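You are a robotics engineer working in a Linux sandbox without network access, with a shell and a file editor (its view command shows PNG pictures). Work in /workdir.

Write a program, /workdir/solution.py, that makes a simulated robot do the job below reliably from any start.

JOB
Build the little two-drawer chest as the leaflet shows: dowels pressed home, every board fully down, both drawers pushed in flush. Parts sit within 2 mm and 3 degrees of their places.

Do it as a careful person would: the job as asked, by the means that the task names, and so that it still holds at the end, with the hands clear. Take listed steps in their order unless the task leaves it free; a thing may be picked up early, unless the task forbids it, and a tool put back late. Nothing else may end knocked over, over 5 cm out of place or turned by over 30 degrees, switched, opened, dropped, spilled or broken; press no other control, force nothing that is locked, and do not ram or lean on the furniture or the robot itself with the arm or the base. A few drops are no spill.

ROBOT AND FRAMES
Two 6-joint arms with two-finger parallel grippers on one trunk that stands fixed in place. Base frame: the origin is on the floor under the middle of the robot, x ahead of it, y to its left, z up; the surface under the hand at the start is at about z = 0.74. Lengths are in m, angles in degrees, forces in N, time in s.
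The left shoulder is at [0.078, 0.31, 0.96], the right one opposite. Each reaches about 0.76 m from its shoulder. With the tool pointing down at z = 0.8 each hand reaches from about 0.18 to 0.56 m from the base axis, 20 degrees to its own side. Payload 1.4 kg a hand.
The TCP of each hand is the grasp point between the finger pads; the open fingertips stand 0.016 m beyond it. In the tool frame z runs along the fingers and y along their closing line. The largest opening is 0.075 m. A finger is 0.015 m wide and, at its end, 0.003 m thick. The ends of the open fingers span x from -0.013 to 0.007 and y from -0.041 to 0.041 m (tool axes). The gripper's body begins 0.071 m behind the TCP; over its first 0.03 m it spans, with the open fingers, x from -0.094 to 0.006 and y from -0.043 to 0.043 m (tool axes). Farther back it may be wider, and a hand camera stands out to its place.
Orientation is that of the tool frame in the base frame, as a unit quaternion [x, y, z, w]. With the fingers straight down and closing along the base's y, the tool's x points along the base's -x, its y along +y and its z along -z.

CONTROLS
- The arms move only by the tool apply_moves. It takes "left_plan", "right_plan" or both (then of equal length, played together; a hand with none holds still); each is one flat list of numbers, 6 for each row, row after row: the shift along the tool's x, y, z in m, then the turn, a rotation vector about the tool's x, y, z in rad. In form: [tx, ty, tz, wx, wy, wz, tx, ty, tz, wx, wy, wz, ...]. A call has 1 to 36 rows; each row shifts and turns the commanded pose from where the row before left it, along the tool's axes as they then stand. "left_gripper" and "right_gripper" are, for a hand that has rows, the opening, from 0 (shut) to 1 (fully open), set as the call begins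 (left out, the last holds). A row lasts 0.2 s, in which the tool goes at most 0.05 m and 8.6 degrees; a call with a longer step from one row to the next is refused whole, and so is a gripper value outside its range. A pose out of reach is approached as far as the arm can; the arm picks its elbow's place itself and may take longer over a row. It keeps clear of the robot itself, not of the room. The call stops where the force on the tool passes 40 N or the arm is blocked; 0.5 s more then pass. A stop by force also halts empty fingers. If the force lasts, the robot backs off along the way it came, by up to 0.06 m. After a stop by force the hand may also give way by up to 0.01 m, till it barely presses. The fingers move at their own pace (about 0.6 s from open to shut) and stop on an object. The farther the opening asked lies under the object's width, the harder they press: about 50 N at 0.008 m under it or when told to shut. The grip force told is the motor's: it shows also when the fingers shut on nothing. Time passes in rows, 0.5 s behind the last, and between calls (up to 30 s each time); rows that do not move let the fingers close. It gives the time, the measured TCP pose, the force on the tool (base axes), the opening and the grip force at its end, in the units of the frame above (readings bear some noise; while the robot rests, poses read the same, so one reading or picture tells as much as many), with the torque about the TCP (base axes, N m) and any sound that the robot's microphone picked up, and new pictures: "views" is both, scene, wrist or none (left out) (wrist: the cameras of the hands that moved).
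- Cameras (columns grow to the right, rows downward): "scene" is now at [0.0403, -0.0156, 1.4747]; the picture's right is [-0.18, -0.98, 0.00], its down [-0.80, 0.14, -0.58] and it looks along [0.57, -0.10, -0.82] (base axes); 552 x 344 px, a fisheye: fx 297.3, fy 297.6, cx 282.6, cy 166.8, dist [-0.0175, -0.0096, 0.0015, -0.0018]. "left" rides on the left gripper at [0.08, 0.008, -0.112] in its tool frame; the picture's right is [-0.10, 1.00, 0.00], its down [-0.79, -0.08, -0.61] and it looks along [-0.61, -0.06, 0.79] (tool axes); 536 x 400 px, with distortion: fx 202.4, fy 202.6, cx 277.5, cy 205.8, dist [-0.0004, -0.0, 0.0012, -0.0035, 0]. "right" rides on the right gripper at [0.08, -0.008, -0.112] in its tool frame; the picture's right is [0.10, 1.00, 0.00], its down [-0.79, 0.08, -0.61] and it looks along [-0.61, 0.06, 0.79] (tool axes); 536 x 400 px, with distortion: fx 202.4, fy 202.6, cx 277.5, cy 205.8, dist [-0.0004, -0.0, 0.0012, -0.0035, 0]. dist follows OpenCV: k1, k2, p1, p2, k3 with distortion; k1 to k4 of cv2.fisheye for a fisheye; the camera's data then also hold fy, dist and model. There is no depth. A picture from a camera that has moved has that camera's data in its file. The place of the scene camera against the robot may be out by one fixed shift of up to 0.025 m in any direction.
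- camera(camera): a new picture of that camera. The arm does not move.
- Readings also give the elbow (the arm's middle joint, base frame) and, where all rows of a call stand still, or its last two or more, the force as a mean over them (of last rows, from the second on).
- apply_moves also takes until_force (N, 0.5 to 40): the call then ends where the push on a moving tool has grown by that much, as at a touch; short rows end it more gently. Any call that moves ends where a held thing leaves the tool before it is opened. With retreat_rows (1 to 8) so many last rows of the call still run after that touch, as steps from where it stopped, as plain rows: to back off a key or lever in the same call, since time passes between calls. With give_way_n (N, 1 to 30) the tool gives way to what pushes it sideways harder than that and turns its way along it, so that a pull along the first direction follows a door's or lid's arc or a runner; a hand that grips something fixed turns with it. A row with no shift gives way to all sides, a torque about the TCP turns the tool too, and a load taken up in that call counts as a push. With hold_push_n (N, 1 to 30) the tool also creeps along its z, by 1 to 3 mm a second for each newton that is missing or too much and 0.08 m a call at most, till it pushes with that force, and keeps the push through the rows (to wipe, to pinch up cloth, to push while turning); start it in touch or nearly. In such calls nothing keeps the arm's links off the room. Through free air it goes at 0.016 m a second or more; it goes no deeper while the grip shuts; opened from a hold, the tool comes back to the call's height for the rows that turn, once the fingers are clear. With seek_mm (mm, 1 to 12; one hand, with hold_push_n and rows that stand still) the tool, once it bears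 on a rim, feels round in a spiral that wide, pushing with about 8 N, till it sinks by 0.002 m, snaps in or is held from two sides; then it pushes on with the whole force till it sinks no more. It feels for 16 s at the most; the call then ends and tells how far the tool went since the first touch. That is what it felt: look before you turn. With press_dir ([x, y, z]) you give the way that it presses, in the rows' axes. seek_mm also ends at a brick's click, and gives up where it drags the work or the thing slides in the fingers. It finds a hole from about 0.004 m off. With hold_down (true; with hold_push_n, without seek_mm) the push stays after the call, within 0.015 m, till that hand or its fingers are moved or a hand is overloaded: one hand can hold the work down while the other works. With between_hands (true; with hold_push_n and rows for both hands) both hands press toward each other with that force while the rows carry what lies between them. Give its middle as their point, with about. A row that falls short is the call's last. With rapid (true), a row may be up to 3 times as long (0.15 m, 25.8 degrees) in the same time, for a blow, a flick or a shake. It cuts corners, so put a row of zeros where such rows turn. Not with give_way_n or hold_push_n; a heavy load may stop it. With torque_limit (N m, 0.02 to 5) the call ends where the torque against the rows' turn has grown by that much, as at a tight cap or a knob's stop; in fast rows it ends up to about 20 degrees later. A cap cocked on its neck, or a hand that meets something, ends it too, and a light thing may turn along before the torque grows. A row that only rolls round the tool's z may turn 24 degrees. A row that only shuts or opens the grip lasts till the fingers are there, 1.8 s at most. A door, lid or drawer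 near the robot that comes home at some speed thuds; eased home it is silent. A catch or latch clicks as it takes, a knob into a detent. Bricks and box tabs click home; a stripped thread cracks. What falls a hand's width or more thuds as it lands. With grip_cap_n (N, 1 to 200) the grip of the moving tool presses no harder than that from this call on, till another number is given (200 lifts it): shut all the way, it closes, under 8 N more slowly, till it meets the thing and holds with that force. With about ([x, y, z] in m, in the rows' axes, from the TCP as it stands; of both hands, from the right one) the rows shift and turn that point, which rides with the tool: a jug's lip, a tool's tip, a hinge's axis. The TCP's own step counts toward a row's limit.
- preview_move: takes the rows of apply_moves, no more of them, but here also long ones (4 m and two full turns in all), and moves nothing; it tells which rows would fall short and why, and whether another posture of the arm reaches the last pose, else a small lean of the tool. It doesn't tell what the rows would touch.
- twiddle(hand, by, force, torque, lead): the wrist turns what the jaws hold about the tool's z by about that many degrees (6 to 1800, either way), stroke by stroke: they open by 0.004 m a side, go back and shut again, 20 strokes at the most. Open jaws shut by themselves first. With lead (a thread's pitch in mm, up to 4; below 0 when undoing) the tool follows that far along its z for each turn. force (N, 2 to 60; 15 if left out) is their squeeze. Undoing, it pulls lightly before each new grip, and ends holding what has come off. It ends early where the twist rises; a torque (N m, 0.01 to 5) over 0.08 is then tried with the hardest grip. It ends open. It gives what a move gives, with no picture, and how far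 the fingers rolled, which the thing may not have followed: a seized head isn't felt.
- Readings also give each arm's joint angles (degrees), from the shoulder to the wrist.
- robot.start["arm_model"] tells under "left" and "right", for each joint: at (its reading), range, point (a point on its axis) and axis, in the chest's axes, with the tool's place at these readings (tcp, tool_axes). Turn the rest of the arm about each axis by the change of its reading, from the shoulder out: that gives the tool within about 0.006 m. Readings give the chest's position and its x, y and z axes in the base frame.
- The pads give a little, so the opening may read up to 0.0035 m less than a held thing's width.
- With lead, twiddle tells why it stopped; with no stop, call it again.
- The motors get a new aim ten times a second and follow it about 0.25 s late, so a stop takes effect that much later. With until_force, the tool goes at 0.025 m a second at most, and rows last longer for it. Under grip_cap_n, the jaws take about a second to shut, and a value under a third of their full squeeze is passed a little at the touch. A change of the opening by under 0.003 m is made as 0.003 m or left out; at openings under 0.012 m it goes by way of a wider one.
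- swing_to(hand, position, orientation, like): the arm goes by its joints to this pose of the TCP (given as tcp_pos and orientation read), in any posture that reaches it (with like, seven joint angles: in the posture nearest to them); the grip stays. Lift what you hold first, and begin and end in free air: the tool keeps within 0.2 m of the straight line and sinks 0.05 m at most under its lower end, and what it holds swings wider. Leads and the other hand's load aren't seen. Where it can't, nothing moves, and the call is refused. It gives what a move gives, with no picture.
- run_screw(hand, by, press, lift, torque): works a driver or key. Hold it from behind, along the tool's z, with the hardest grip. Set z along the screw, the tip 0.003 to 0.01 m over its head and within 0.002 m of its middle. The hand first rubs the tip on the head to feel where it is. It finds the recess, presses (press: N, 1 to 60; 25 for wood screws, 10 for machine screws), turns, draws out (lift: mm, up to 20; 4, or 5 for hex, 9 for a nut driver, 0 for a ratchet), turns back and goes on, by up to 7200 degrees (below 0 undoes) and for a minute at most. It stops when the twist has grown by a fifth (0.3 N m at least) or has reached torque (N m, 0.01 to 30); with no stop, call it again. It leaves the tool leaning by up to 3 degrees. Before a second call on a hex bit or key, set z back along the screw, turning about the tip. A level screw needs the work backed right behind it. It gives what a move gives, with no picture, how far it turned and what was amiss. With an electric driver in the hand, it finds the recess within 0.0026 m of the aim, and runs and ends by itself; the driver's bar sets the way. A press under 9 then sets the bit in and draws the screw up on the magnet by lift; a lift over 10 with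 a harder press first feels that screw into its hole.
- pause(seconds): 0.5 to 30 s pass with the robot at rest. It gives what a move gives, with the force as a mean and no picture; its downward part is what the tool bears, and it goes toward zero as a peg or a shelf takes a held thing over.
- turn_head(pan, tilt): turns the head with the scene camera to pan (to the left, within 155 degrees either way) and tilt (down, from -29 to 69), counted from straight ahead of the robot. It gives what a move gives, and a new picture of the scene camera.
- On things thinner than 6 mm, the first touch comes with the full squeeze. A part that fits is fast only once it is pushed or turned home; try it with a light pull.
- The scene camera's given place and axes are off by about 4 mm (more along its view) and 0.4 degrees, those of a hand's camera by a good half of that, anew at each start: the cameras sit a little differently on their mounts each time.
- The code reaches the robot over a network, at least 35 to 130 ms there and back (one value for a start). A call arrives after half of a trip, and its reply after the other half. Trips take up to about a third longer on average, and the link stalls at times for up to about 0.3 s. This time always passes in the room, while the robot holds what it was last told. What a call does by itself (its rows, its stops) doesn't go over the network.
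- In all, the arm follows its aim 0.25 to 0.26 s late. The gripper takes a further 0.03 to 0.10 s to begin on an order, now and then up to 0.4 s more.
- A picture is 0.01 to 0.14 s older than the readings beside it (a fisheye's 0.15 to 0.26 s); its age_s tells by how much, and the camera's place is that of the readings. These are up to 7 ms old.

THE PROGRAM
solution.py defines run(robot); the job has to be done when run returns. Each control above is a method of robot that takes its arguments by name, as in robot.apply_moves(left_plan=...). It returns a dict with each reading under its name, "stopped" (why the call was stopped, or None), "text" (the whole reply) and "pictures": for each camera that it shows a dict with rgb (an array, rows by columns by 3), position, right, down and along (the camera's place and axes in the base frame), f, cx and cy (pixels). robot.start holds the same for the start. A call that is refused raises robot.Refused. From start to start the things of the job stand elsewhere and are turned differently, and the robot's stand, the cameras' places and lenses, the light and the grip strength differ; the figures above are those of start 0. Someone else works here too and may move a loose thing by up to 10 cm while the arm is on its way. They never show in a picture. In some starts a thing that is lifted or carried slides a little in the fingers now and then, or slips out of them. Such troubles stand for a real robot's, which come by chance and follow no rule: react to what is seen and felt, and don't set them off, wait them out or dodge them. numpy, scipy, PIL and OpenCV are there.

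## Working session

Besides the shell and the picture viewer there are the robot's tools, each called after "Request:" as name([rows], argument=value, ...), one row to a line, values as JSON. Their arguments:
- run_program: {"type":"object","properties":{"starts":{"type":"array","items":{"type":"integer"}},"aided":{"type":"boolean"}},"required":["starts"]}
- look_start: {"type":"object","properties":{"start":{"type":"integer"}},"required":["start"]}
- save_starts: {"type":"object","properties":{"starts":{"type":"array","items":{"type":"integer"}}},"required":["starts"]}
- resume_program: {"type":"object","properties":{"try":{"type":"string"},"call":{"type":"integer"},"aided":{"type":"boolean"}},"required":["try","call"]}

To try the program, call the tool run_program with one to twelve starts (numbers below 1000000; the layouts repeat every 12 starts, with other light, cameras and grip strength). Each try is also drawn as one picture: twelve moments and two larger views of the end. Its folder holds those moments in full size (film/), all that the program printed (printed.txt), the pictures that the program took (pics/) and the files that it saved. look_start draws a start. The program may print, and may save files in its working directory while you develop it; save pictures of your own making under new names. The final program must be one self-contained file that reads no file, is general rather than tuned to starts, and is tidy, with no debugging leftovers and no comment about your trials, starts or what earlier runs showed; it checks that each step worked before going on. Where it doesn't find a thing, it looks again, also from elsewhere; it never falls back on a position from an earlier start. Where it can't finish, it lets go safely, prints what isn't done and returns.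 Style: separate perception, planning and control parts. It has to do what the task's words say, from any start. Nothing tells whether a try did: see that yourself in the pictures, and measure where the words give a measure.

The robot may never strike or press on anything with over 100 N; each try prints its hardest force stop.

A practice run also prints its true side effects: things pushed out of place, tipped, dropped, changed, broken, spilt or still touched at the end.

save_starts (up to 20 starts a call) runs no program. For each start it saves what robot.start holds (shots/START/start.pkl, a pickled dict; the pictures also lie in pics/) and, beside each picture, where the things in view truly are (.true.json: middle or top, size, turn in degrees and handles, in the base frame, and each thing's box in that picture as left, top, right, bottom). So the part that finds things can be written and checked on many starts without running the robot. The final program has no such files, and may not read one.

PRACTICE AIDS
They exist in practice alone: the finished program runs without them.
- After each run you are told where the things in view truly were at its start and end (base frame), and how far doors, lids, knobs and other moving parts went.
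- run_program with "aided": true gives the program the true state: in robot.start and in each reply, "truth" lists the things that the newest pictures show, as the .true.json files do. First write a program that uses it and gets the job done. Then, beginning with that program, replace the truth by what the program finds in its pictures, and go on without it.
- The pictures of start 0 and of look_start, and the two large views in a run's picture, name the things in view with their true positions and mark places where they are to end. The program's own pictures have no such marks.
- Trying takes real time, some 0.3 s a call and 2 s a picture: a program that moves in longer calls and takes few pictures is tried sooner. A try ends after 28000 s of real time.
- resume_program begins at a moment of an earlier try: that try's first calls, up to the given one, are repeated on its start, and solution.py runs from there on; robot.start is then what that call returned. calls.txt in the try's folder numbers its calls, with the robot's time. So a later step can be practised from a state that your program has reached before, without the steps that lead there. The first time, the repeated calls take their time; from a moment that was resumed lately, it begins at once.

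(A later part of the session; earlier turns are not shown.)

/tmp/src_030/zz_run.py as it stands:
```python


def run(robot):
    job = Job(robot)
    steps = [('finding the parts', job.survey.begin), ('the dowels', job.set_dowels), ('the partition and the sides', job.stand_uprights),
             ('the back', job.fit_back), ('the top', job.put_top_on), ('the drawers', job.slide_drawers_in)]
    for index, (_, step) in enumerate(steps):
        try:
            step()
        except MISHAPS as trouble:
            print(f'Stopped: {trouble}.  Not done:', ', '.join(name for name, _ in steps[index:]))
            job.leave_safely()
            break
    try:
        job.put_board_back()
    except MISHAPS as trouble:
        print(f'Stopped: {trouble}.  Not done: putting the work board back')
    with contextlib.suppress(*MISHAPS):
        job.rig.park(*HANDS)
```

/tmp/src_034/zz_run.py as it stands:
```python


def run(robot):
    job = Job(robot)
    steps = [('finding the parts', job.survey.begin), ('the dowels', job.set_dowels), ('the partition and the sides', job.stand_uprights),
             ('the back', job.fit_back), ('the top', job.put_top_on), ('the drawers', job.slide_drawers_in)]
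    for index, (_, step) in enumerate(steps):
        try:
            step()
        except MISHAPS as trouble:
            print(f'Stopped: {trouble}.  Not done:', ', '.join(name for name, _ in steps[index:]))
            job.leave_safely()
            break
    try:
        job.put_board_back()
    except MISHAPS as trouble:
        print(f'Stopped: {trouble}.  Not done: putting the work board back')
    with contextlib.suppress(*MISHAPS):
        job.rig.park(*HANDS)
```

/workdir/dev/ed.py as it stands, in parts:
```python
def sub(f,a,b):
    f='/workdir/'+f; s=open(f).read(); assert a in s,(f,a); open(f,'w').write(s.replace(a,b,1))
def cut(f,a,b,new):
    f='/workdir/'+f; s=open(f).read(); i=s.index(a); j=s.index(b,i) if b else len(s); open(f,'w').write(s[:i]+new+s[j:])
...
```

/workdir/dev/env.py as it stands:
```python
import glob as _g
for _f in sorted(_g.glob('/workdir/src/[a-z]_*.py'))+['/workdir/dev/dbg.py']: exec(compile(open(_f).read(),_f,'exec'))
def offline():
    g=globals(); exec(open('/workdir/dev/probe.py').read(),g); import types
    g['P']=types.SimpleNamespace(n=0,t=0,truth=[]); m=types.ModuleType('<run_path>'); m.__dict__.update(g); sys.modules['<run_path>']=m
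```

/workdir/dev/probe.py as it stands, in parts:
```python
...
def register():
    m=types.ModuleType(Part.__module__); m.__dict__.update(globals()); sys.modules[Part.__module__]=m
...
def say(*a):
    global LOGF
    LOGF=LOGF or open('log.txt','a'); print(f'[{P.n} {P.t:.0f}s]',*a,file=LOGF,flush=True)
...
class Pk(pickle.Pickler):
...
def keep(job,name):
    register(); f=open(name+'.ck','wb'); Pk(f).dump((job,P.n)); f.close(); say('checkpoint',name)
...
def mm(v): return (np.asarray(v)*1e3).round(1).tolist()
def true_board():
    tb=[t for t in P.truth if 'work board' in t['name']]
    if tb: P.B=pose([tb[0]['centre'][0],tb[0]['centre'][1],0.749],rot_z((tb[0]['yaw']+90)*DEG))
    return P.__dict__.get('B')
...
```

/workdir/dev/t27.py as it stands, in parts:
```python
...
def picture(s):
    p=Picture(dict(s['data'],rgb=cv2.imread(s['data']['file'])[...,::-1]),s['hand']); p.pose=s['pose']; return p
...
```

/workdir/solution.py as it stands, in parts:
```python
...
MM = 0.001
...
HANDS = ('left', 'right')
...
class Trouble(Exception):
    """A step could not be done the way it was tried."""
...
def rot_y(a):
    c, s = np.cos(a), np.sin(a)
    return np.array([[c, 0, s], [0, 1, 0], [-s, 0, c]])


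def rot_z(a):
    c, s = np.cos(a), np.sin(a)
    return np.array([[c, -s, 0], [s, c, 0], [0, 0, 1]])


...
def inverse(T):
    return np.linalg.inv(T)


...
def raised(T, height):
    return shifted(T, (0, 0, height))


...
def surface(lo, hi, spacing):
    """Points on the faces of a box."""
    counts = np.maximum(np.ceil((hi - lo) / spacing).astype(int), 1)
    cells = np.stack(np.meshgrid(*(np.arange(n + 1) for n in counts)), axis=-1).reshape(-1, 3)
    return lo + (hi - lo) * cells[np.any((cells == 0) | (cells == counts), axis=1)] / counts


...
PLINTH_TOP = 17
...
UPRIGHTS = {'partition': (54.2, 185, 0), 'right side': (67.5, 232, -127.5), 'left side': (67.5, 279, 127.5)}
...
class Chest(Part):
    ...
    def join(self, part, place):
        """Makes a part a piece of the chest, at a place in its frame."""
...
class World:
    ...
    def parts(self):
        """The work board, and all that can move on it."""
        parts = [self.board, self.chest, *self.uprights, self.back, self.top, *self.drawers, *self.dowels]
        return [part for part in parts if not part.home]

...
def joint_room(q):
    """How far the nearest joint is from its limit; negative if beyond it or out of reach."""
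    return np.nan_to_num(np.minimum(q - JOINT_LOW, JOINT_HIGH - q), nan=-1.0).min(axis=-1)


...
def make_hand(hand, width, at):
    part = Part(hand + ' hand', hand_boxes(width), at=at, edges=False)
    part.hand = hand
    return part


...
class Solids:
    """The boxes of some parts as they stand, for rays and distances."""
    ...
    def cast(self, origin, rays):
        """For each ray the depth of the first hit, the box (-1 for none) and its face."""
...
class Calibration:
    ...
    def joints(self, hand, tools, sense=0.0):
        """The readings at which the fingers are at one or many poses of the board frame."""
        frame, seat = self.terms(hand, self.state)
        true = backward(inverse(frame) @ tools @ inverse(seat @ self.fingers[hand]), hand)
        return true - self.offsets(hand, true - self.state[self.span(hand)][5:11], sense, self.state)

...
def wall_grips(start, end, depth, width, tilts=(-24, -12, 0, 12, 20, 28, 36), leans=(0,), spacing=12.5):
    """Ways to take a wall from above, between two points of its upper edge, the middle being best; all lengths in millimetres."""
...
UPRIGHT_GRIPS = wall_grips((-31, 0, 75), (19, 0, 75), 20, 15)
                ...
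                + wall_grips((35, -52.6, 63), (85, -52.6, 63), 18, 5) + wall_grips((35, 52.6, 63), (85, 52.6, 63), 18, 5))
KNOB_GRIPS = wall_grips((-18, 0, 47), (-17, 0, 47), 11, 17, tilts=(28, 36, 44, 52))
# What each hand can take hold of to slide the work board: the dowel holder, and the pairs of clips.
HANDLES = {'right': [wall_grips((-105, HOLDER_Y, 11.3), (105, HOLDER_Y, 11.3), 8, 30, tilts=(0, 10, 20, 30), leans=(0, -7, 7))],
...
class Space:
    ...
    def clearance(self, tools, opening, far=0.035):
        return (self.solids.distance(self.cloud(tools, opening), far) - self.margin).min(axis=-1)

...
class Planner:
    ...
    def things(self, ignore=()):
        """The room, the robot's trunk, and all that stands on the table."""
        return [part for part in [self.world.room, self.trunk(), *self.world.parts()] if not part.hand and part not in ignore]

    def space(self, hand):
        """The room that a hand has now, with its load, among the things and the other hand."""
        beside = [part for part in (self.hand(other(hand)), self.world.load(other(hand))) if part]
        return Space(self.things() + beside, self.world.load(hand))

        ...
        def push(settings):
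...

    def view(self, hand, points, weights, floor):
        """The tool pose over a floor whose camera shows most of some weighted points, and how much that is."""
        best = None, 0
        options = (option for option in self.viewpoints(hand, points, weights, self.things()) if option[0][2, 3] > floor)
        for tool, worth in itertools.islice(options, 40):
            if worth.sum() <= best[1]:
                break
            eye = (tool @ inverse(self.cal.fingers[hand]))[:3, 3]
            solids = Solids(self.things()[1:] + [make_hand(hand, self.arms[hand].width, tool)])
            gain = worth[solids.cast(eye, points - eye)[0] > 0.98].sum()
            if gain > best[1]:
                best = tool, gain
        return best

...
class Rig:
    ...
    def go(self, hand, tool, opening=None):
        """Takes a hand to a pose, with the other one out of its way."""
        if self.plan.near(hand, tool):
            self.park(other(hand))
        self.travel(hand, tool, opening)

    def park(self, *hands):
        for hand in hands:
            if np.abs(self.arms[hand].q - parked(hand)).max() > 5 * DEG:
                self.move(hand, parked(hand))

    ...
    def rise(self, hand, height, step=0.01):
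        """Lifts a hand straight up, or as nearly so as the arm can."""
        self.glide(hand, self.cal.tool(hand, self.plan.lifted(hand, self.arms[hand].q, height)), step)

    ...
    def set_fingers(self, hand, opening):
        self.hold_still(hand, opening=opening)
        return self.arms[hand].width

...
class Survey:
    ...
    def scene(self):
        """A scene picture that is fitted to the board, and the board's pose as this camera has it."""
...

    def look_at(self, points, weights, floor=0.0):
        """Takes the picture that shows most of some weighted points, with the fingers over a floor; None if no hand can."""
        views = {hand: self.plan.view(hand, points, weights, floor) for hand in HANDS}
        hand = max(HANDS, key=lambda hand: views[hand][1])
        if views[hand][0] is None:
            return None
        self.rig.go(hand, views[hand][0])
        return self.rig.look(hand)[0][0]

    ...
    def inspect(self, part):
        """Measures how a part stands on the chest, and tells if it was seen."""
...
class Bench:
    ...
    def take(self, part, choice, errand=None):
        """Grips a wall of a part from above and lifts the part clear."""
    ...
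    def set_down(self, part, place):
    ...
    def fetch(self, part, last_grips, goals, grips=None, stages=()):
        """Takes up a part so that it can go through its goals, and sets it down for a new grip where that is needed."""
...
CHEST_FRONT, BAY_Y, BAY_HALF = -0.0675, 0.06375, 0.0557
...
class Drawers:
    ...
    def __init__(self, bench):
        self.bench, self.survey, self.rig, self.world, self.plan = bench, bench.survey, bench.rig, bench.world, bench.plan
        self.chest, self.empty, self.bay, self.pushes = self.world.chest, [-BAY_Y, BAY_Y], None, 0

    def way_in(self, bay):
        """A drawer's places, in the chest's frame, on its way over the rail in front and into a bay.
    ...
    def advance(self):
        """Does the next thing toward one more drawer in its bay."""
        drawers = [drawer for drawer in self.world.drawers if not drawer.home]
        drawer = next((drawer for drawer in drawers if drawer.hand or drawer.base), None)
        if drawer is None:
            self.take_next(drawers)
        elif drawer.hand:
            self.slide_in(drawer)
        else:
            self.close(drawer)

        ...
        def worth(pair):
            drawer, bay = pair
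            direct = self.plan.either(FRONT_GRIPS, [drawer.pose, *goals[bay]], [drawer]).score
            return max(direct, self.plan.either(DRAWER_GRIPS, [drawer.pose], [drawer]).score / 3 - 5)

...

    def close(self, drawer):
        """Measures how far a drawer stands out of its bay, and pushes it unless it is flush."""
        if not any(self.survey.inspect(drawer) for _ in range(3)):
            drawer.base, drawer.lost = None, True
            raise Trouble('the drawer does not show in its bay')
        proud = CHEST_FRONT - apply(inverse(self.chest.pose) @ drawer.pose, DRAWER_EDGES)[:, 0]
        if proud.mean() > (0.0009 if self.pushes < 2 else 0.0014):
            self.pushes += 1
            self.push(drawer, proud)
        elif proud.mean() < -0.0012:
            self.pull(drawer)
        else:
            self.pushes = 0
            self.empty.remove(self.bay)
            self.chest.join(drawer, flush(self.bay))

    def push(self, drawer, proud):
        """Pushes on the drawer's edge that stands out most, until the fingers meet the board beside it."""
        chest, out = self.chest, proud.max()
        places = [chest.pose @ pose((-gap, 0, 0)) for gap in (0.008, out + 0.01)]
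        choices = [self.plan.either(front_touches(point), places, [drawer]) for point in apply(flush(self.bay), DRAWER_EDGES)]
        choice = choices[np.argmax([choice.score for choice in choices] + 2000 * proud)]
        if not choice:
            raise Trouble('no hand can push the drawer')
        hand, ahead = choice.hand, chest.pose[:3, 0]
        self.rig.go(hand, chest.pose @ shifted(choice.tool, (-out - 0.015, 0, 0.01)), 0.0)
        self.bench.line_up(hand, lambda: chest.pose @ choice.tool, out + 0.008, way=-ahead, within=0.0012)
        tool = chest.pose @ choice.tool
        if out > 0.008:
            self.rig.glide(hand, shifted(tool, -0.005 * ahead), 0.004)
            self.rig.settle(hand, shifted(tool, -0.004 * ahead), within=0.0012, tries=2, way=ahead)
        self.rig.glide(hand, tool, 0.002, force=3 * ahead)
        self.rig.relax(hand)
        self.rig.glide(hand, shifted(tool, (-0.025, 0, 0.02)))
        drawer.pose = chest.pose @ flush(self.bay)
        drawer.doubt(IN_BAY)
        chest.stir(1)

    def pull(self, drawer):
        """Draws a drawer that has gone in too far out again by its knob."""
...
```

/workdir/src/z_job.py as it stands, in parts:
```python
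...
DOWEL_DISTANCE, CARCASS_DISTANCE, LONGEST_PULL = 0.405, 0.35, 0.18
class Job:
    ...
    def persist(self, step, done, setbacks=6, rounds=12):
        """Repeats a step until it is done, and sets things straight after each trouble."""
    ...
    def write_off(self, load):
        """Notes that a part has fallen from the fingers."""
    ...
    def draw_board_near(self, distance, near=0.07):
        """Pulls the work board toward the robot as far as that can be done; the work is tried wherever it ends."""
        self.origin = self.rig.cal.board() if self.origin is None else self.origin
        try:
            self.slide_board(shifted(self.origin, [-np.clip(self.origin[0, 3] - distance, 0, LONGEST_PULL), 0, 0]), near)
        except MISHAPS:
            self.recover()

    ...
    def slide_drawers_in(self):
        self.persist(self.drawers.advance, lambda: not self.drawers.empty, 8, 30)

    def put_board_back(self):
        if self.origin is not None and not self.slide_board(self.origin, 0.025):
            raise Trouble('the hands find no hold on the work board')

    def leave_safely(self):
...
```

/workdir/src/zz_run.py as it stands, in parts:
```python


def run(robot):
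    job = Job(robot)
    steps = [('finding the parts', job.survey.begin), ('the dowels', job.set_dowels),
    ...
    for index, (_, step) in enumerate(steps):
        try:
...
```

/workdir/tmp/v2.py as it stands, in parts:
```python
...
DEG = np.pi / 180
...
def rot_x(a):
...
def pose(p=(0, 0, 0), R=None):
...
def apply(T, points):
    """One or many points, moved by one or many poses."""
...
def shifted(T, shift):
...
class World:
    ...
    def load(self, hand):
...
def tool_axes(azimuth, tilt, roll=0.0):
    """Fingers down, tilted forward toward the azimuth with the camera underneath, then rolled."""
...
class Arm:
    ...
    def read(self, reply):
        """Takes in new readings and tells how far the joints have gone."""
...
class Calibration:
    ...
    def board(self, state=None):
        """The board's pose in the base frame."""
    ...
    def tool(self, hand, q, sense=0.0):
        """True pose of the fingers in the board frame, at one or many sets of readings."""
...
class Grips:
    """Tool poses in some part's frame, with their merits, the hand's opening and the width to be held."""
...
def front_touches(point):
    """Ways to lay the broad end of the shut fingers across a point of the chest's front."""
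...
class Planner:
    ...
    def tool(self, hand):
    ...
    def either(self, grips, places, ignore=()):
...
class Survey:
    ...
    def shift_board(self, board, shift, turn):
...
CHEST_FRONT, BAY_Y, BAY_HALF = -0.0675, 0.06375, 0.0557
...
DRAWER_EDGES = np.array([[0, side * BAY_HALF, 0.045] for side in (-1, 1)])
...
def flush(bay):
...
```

```bash
cd /workdir; cat > /tmp/k1.py <<'E'
exec(open('/workdir/dev/env.py').read()); offline()
def knob_grips(x,z):
    turns=[(rot_x(spin*DEG)@tool_axes(0,tilt*DEG,roll*DEG),spin) for spin in range(-90,91,15) for tilt,roll in [(t,0) for t in (36,44,52,60,68)]+[(t,180) for t in (0,10,20,30,45)]]
    return Grips(0.028,[(pose(np.array([-0.016,0,0.039])-R@[x,0,z],R),-abs(spin)/60) for R,spin in turns],0.017)
for st in range(162,174):
  job=load(f'042_start{st}/put_top_on'); w=job.world; pl=job.rig.plan
  for X in (None,0.42,0.46,job.origin[0,3]):
    out=[]
    if X: B=job.rig.cal.board(); B[0,3]=X; job.survey.shift_board(B,0,0)
    for bay in (-BAY_Y,BAY_Y):
        T=w.chest.pose@shifted(flush(bay),(0.003,0,0)); places=[T,shifted(T,(-0.02,0,0))]
        c=pl.either(knob_grips(-0.003,0.009),places,w.drawers)
        pu=max(pl.either(front_touches(point),[w.chest.pose@pose((-g,0,0)) for g in (0.008,0.022)],w.drawers).score for point in apply(flush(bay),DRAWER_EDGES))
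        out.append((float(round(c.score,1)),c.hand,None if c.tool is None else c.tool[:3,2].round(1).tolist(),float(round(pu,1))))
    print(st%12,mm(job.rig.cal.board()[:2,3]),out)
E
python3 /tmp/k1.py
```

```text
6 [357.1, -50.8] [(-8.0, 'left', [0.8, -0.5, -0.3], -0.1), (0.0, 'left', [0.8, 0.0, -0.6], -0.1)]
6 [420.0, -50.8] [(0.0, 'left', [0.8, 0.0, -0.6], -0.1), (0.0, 'left', [0.8, 0.0, -0.6], -0.1)]
6 [460.0, -50.8] [(0.0, 'left', [0.8, 0.0, -0.6], -0.1), (0.0, 'left', [0.8, 0.0, -0.6], -0.1)]
6 [498.2, -50.8] [(0.0, 'left', [0.8, 0.0, -0.6], -0.1), (0.0, 'left', [0.8, 0.0, -0.6], -0.1)]
7 [355.7, 168.0] [(-3.9, 'left', [0.8, 0.6, -0.2], -0.1), (-5.4, 'right', [0.3, 0.7, -0.7], -0.1)]
7 [420.0, 168.0] [(0.0, 'left', [0.8, 0.0, -0.6], -0.1), (-0.2, 'left', [0.8, 0.2, -0.6], -0.1)]
7 [460.0, 168.0] [(0.0, 'left', [0.8, 0.0, -0.6], -0.1), (0.0, 'left', [0.8, 0.0, -0.6], -0.1)]
7 [481.7, 168.0] [(0.0, 'left', [0.8, 0.0, -0.6], -0.1), (0.0, 'left', [0.8, 0.0, -0.6], -0.1)]
8 [356.9, -2.5] [(0.0, 'left', [0.8, 0.0, -0.6], -0.1), (0.0, 'left', [0.8, 0.0, -0.6], -0.1)]
8 [420.0, -2.5] [(0.0, 'left', [0.8, 0.0, -0.6], -0.1), (0.0, 'left', [0.8, 0.0, -0.6], -0.1)]
8 [460.0, -2.5] [(0.0, 'left', [0.8, 0.0, -0.6], -0.1), (0.0, 'left', [0.8, 0.0, -0.6], -0.1)]
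8 [524.0, -2.5] [(0.0, 'left', [0.8, 0.0, -0.6], -0.1), (0.0, 'left', [0.8, 0.0, -0.6], -0.1)]
9 [353.4, 97.4] [(-0.6, 'left', [0.7, 0.0, -0.7], -0.1), (-4.5, 'right', [0.3, 0.7, -0.7], -0.1)]
9 [420.0, 97.4] [(0.0, 'left', [0.8, 0.0, -0.6], -0.1), (0.0, 'left', [0.8, 0.0, -0.6], -0.1)]
9 [460.0, 97.4] [(0.0, 'left', [0.8, 0.0, -0.6], -0.1), (0.0, 'left', [0.8, 0.0, -0.6], -0.1)]
9 [499.5, 97.4] [(0.0, 'left', [0.8, 0.0, -0.6], -0.1), (0.0, 'left', [0.8, 0.0, -0.6], -0.1)]
10 [351.3, -50.1] [(-3.2, 'left', [0.5, -0.4, -0.8], -0.1), (-4.1, 'left', [0.7, 0.0, -0.7], -0.1)]
10 [420.0, -50.1] [(0.0, 'left', [0.8, 0.0, -0.6], -0.1), (0.0, 'left', [0.8, 0.0, -0.6], -0.1)]
10 [460.0, -50.1] [(0.0, 'left', [0.8, 0.0, -0.6], -0.1), (0.0, 'left', [0.8, 0.0, -0.6], -0.1)]
10 [496.2, -50.1] [(0.0, 'left', [0.8, 0.0, -0.6], -0.1), (0.0, 'left', [0.8, 0.0, -0.6], -0.1)]
11 [368.3, -50.0] [(-6.4, 'left', [0.5, -0.6, -0.6], -0.1), (0.0, 'left', [0.8, 0.0, -0.6], -0.1)]
11 [420.0, -50.0] [(0.0, 'left', [0.8, 0.0, -0.6], -0.1), (0.0, 'left', [0.8, 0.0, -0.6], -0.1)]
11 [460.0, -50.0] [(0.0, 'left', [0.8, 0.0, -0.6], -0.1), (0.0, 'left', [0.8, 0.0, -0.6], -0.1)]
11 [544.1, -50.0] [(0.0, 'right', [0.8, 0.0, -0.6], -0.1), (0.0, 'left', [0.8, 0.0, -0.6], -0.1)]
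0 [357.0, 17.7] [(0.0, 'left', [0.8, 0.0, -0.6], -0.1), (0.0, 'left', [0.8, 0.0, -0.6], -0.1)]
0 [420.0, 17.7] [(0.0, 'left', [0.8, 0.0, -0.6], -0.1), (0.0, 'left', [0.8, 0.0, -0.6], -0.1)]
0 [460.0, 17.7] [(0.0, 'left', [0.8, 0.0, -0.6], -0.1), (0.0, 'left', [0.8, 0.0, -0.6], -0.1)]
0 [526.5, 17.7] [(0.0, 'left', [0.8, 0.0, -0.6], -0.1), (0.0, 'left', [0.8, 0.0, -0.6], -0.1)]
1 [359.5, 103.6] [(0.0, 'left', [0.8, 0.0, -0.6], -0.1), (-5.2, 'right', [0.3, 0.7, -0.7], -0.1)]
1 [420.0, 103.6] [(0.0, 'left', [0.8, 0.0, -0.6], -0.1), (0.0, 'left', [0.8, 0.0, -0.6], -0.1)]
1 [460.0, 103.6] [(0.0, 'left', [0.8, 0.0, -0.6], -0.1), (0.0, 'left', [0.8, 0.0, -0.6], -0.1)]
1 [504.0, 103.6] [(0.0, 'left', [0.8, 0.0, -0.6], -0.1), (0.0, 'left', [0.8, 0.0, -0.6], -0.1)]
2 [352.6, 195.7] [(-3.3, 'right', [0.2, 1.0, -0.3], -0.1), (-4.1, 'right', [0.3, 0.7, -0.7], -0.1)]
2 [420.0, 195.7] [(0.0, 'left', [0.8, 0.0, -0.6], -0.1), (-0.5, 'left', [0.8, 0.3, -0.5], -0.1)]
2 [460.0, 195.7] [(0.0, 'left', [0.8, 0.0, -0.6], -0.1), (0.0, 'left', [0.8, 0.0, -0.6], -0.1)]
2 [498.3, 195.7] [(0.0, 'left', [0.8, 0.0, -0.6], -0.1), (0.0, 'left', [0.8, 0.0, -0.6], -0.1)]
3 [355.9, 40.4] [(-0.1, 'left', [0.8, 0.0, -0.6], -0.1), (-9.3, 'left', [0.8, 0.6, -0.2], -0.1)]
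3 [420.0, 40.4] [(0.0, 'left', [0.8, 0.0, -0.6], -0.1), (0.0, 'left', [0.8, 0.0, -0.6], -0.1)]
3 [460.0, 40.4] [(0.0, 'left', [0.8, 0.0, -0.6], -0.1), (0.0, 'left', [0.8, 0.0, -0.6], -0.1)]
3 [509.3, 40.4] [(0.0, 'left', [0.8, 0.0, -0.6], -0.1), (0.0, 'left', [0.8, 0.0, -0.6], -0.1)]
4 [352.6, 200.5] [(-4.1, 'right', [0.2, 1.0, -0.3], -0.1), (-4.6, 'right', [0.3, 0.7, -0.7], -0.1)]
4 [420.0, 200.5] [(0.0, 'left', [0.8, 0.0, -0.6], -0.1), (-0.5, 'left', [0.8, 0.3, -0.5], -0.1)]
4 [460.0, 200.5] [(0.0, 'left', [0.8, 0.0, -0.6], -0.1), (0.0, 'left', [0.8, 0.0, -0.6], -0.1)]
4 [497.1, 200.5] [(0.0, 'left', [0.8, 0.0, -0.6], -0.1), (0.0, 'left', [0.8, 0.0, -0.6], -0.1)]
5 [358.5, 154.1] [(-0.8, 'left', [0.8, 0.4, -0.4], -0.1), (-2.7, 'right', [0.5, 0.4, -0.8], -0.1)]
5 [420.0, 154.1] [(0.0, 'left', [0.8, 0.0, -0.6], -0.1), (-0.2, 'left', [0.8, 0.2, -0.6], -0.1)]
5 [460.0, 154.1] [(0.0, 'left', [0.8, 0.0, -0.6], -0.1), (0.0, 'left', [0.8, 0.0, -0.6], -0.1)]
5 [506.3, 154.1] [(0.0, 'left', [0.8, 0.0, -0.6], -0.1), (0.0, 'left', [0.8, 0.0, -0.6], -0.1)]
```

```bash
cd /workdir; cp -r src tmp/src_v2; python3 - <<'E'
exec(open('/workdir/dev/ed.py').read()); Z='src/z_job.py'; ZZ='src/zz_run.py'
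# knob grip
sub(G,"KNOB_GRIPS = wall_grips((-18, 0, 47), (-17, 0, 47), 11, 17, tilts=(28, 36, 44, 52))\n",
"""KNOB_GRIPS = Grips(0.028, [(pose((-0.016, 0, 0.039), tool_axes(0, tilt * DEG)) @ pose((0.004, 0, -0.009)), 0)
                           for tilt in (44, 52, 60)], 0.017)
""")
sub(N,"""        drawers = [drawer for drawer in self.world.drawers if not drawer.home]
        drawer = next((drawer for drawer in drawers if drawer.hand or drawer.base), None)""",
"""        drawers = [drawer for drawer in self.world.drawers if not drawer.home and drawer not in self.sunken]
        drawer = next((drawer for drawer in drawers if drawer.hand or drawer.base), None)""")
sub(N,"""        self.chest, self.empty, self.bay, self.pushes = self.world.chest, [-BAY_Y, BAY_Y], None, 0
""","""        self.chest, self.empty, self.bay, self.pushes = self.world.chest, [-BAY_Y, BAY_Y], None, 0
        self.sunken = {}
""")
cut(N,"    def close(self, drawer):","    def push(self",'''    def close(self, drawer):
        """Measures how far a drawer stands out of its bay, and pushes it unless it is flush.

        One that has gone in too far is left for later, and is drawn out again then.
        """
        self.bay = self.sunken.get(drawer, self.bay)
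        if not any(self.survey.inspect(drawer) for _ in range(3)):
            drawer.lost = True
            raise Trouble('the drawer does not show in its bay')
        proud = CHEST_FRONT - apply(inverse(self.chest.pose) @ drawer.pose, DRAWER_EDGES)[:, 0]
        if proud.mean() > (0.0009 if self.pushes < 2 else 0.0014):
            self.pushes += 1
            return self.push(drawer, proud)
        if proud.mean() > -0.0012:
            self.chest.join(drawer, flush(self.bay))
        elif drawer in self.sunken:
            return self.pull(drawer)
        else:
            self.sunken[drawer] = self.bay
        self.empty, self.pushes = [bay for bay in self.empty if bay != self.bay], 0
        return None

''')
sub(N,"""            drawer.lost = True
            raise Trouble('the drawer does not show""","""            drawer.base, drawer.lost = None, True
            raise Trouble('the drawer does not show""")
sub(Z,"""        self.persist(self.drawers.advance, lambda: not self.drawers.empty, 8, 30)
""","""        self.persist(self.drawers.advance, lambda: not self.drawers.empty, 8, 30)
        for drawer in self.drawers.sunken:
            # The knobs are within reach only when the board is further off.
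            self.put_board_back()
            self.persist(lambda: self.drawers.close(drawer), lambda: drawer.home, 8, 20)
""")
sub(H,'''    def view(self, hand, points, weights, floor):
        """The tool pose over a floor whose camera shows most of some weighted points, and how much that is."""''',
'''    def view(self, hand, points, weights, floor, taken=()):
        """The tool pose over a floor whose camera shows most of some weighted points, and how much that is.

        It differs from those of the pictures that have been taken.
        """''')
sub(H,"""            eye = (tool @ inverse(self.cal.fingers[hand]))[:3, 3]
            solids = Solids(self.things()[1:] + [make_hand(hand, self.arms[hand].width, tool)])
            gain = worth[solids.cast(eye, points - eye)[0] > 0.98].sum()
""","""            eye = (tool @ inverse(self.cal.fingers[hand]))[:3, 3]
            solids = Solids(self.things()[1:] + [make_hand(hand, self.arms[hand].width, tool)])
            gain = worth[solids.cast(eye, points - eye)[0] > 0.98].sum()
            gain *= min([1] + [np.linalg.norm(picture.pose[:3, 3] - eye) / 0.16 for picture in taken])
""")
sub(J,"def look_at(self, points, weights, floor=0.0):","def look_at(self, points, weights, floor=0.0, taken=()):")
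sub(J,"self.plan.view(hand, points, weights, floor)","self.plan.view(hand, points, weights, floor, taken)")
E
cat > dev/drop.py <<'E'
def drop(job,rng,k):
    w=job.world; part=w.uprights[k]; rig=job.rig
    for u in w.uprights[:k]:
        if u.home: continue
        place=pose(np.array([0,UPRIGHTS[u.name][2],PLINTH_TOP])*MM)
        stages=[w.top.pose@pose((-0.01,y,0.015),rot_z(t*DEG)) for y in (-0.06,-0.03,0,0.03,0.06) for t in range(-135,136,15)]
        def step():
            if not u.hand: job.bench.fetch(u,UPRIGHT_GRIPS,[w.chest.pose@raised(place,0.012)],stages=stages)
            job.bench.set_down(u,w.chest.pose@place); w.chest.join(u,inverse(w.chest.pose)@pose(u.pose[:3,3],w.chest.pose[:3,:3]))
        job.persist(step,lambda:u.home)
    job.persist(lambda:job.bench.take(part,rig.plan.either(UPRIGHT_GRIPS,[part.pose],[part])),lambda:part.hand)
    hand=part.hand; home=pose((0,UPRIGHTS[part.name][1]*MM,0))
    for _ in range(300):
        d=rng.uniform([-25,-75,18,-20,-10,-15],[35,18,55,20,10,15])
        T=pose(home[:3,3]+d[:3]*MM,rot_z(d[5]*DEG)@rot_y(d[4]*DEG)@rot_x(d[3]*DEG)); tool=T@inverse(part.grip)
        if abs(d[3])>6 and joint_room(rig.cal.joints(hand,tool))>2*DEG and rig.plan.space(hand).clearance(tool,0.035)>0.004: break
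    say('== drop',part.name,d.round().tolist())
    rig.go(hand,tool); rig.set_fingers(hand,0.04); job.write_off(part); rig.rise(hand,0.06)
    return part
def true_pose_txt(part):
    B=true_board(); ts=[t for t in P.truth if part.name in t['name']]
    return [(mm(apply(inverse(B),t['centre'])),t['yaw'],t['tilt'],t['size']) for t in ts]
def seed_of(robot): return int(abs(robot.start['pictures']['scene']['f'])*1e4)%100000+int(robot.start['pictures']['left']['rgb'].sum())%1000
E
cat > dev/y7.py <<'E'
def collect(job):
    rng=np.random.default_rng(seed_of(P.robot)); job.draw_board_near(CARCASS_DISTANCE)
    part=drop(job,rng,int(rng.integers(3))); sv=job.survey; w=job.world
    job.rig.park(*HANDS); keep(job,'dropped')
    points=apply(part.pose,surface(np.array([-0.08,-0.06,0.02]),np.array([0.08,0.06,0.06]),0.03))
    part.home=True
    pic=sv.scene()[0]; pic.solids=Solids(w.parts()); pics=[pic]; truths=[true_pose_txt(part)]
    for _ in range(4):
        pics.append(sv.look_at(points,np.ones(len(points)),0.14,pics)); truths.append(true_pose_txt(part))
    part.home=False
    say('== truth',truths[0]); print(part.name,truths[0][0][:3] if truths[0] else None)
    register(); Pk(open('data.ck','wb')).dump(((job,part,pics,truths),P.n))
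def run(robot): stages(robot,[collect])
E
dev/mk.sh dev/drop.py dev/y7.py; grep -n "true_board\|def run" solution.py | head
```

```text
3261:def true_board():
3266:    B=true_board(); key=part.name.split()[-1].replace('chest','plinth'); ts=[t for t in P.truth if key in t['name']]
3329:    wrap(Bench,'slide_board',lambda s,r,g:say('== slid',mm(g[:2,3]),mm(s.cal.board()[:2,3]),true_board() is not None and pose_txt(true_board())))
3367:    B=true_board(); ts=[t for t in P.truth if part.name in t['name']]
3382:def run(robot): stages(robot,[collect])
```

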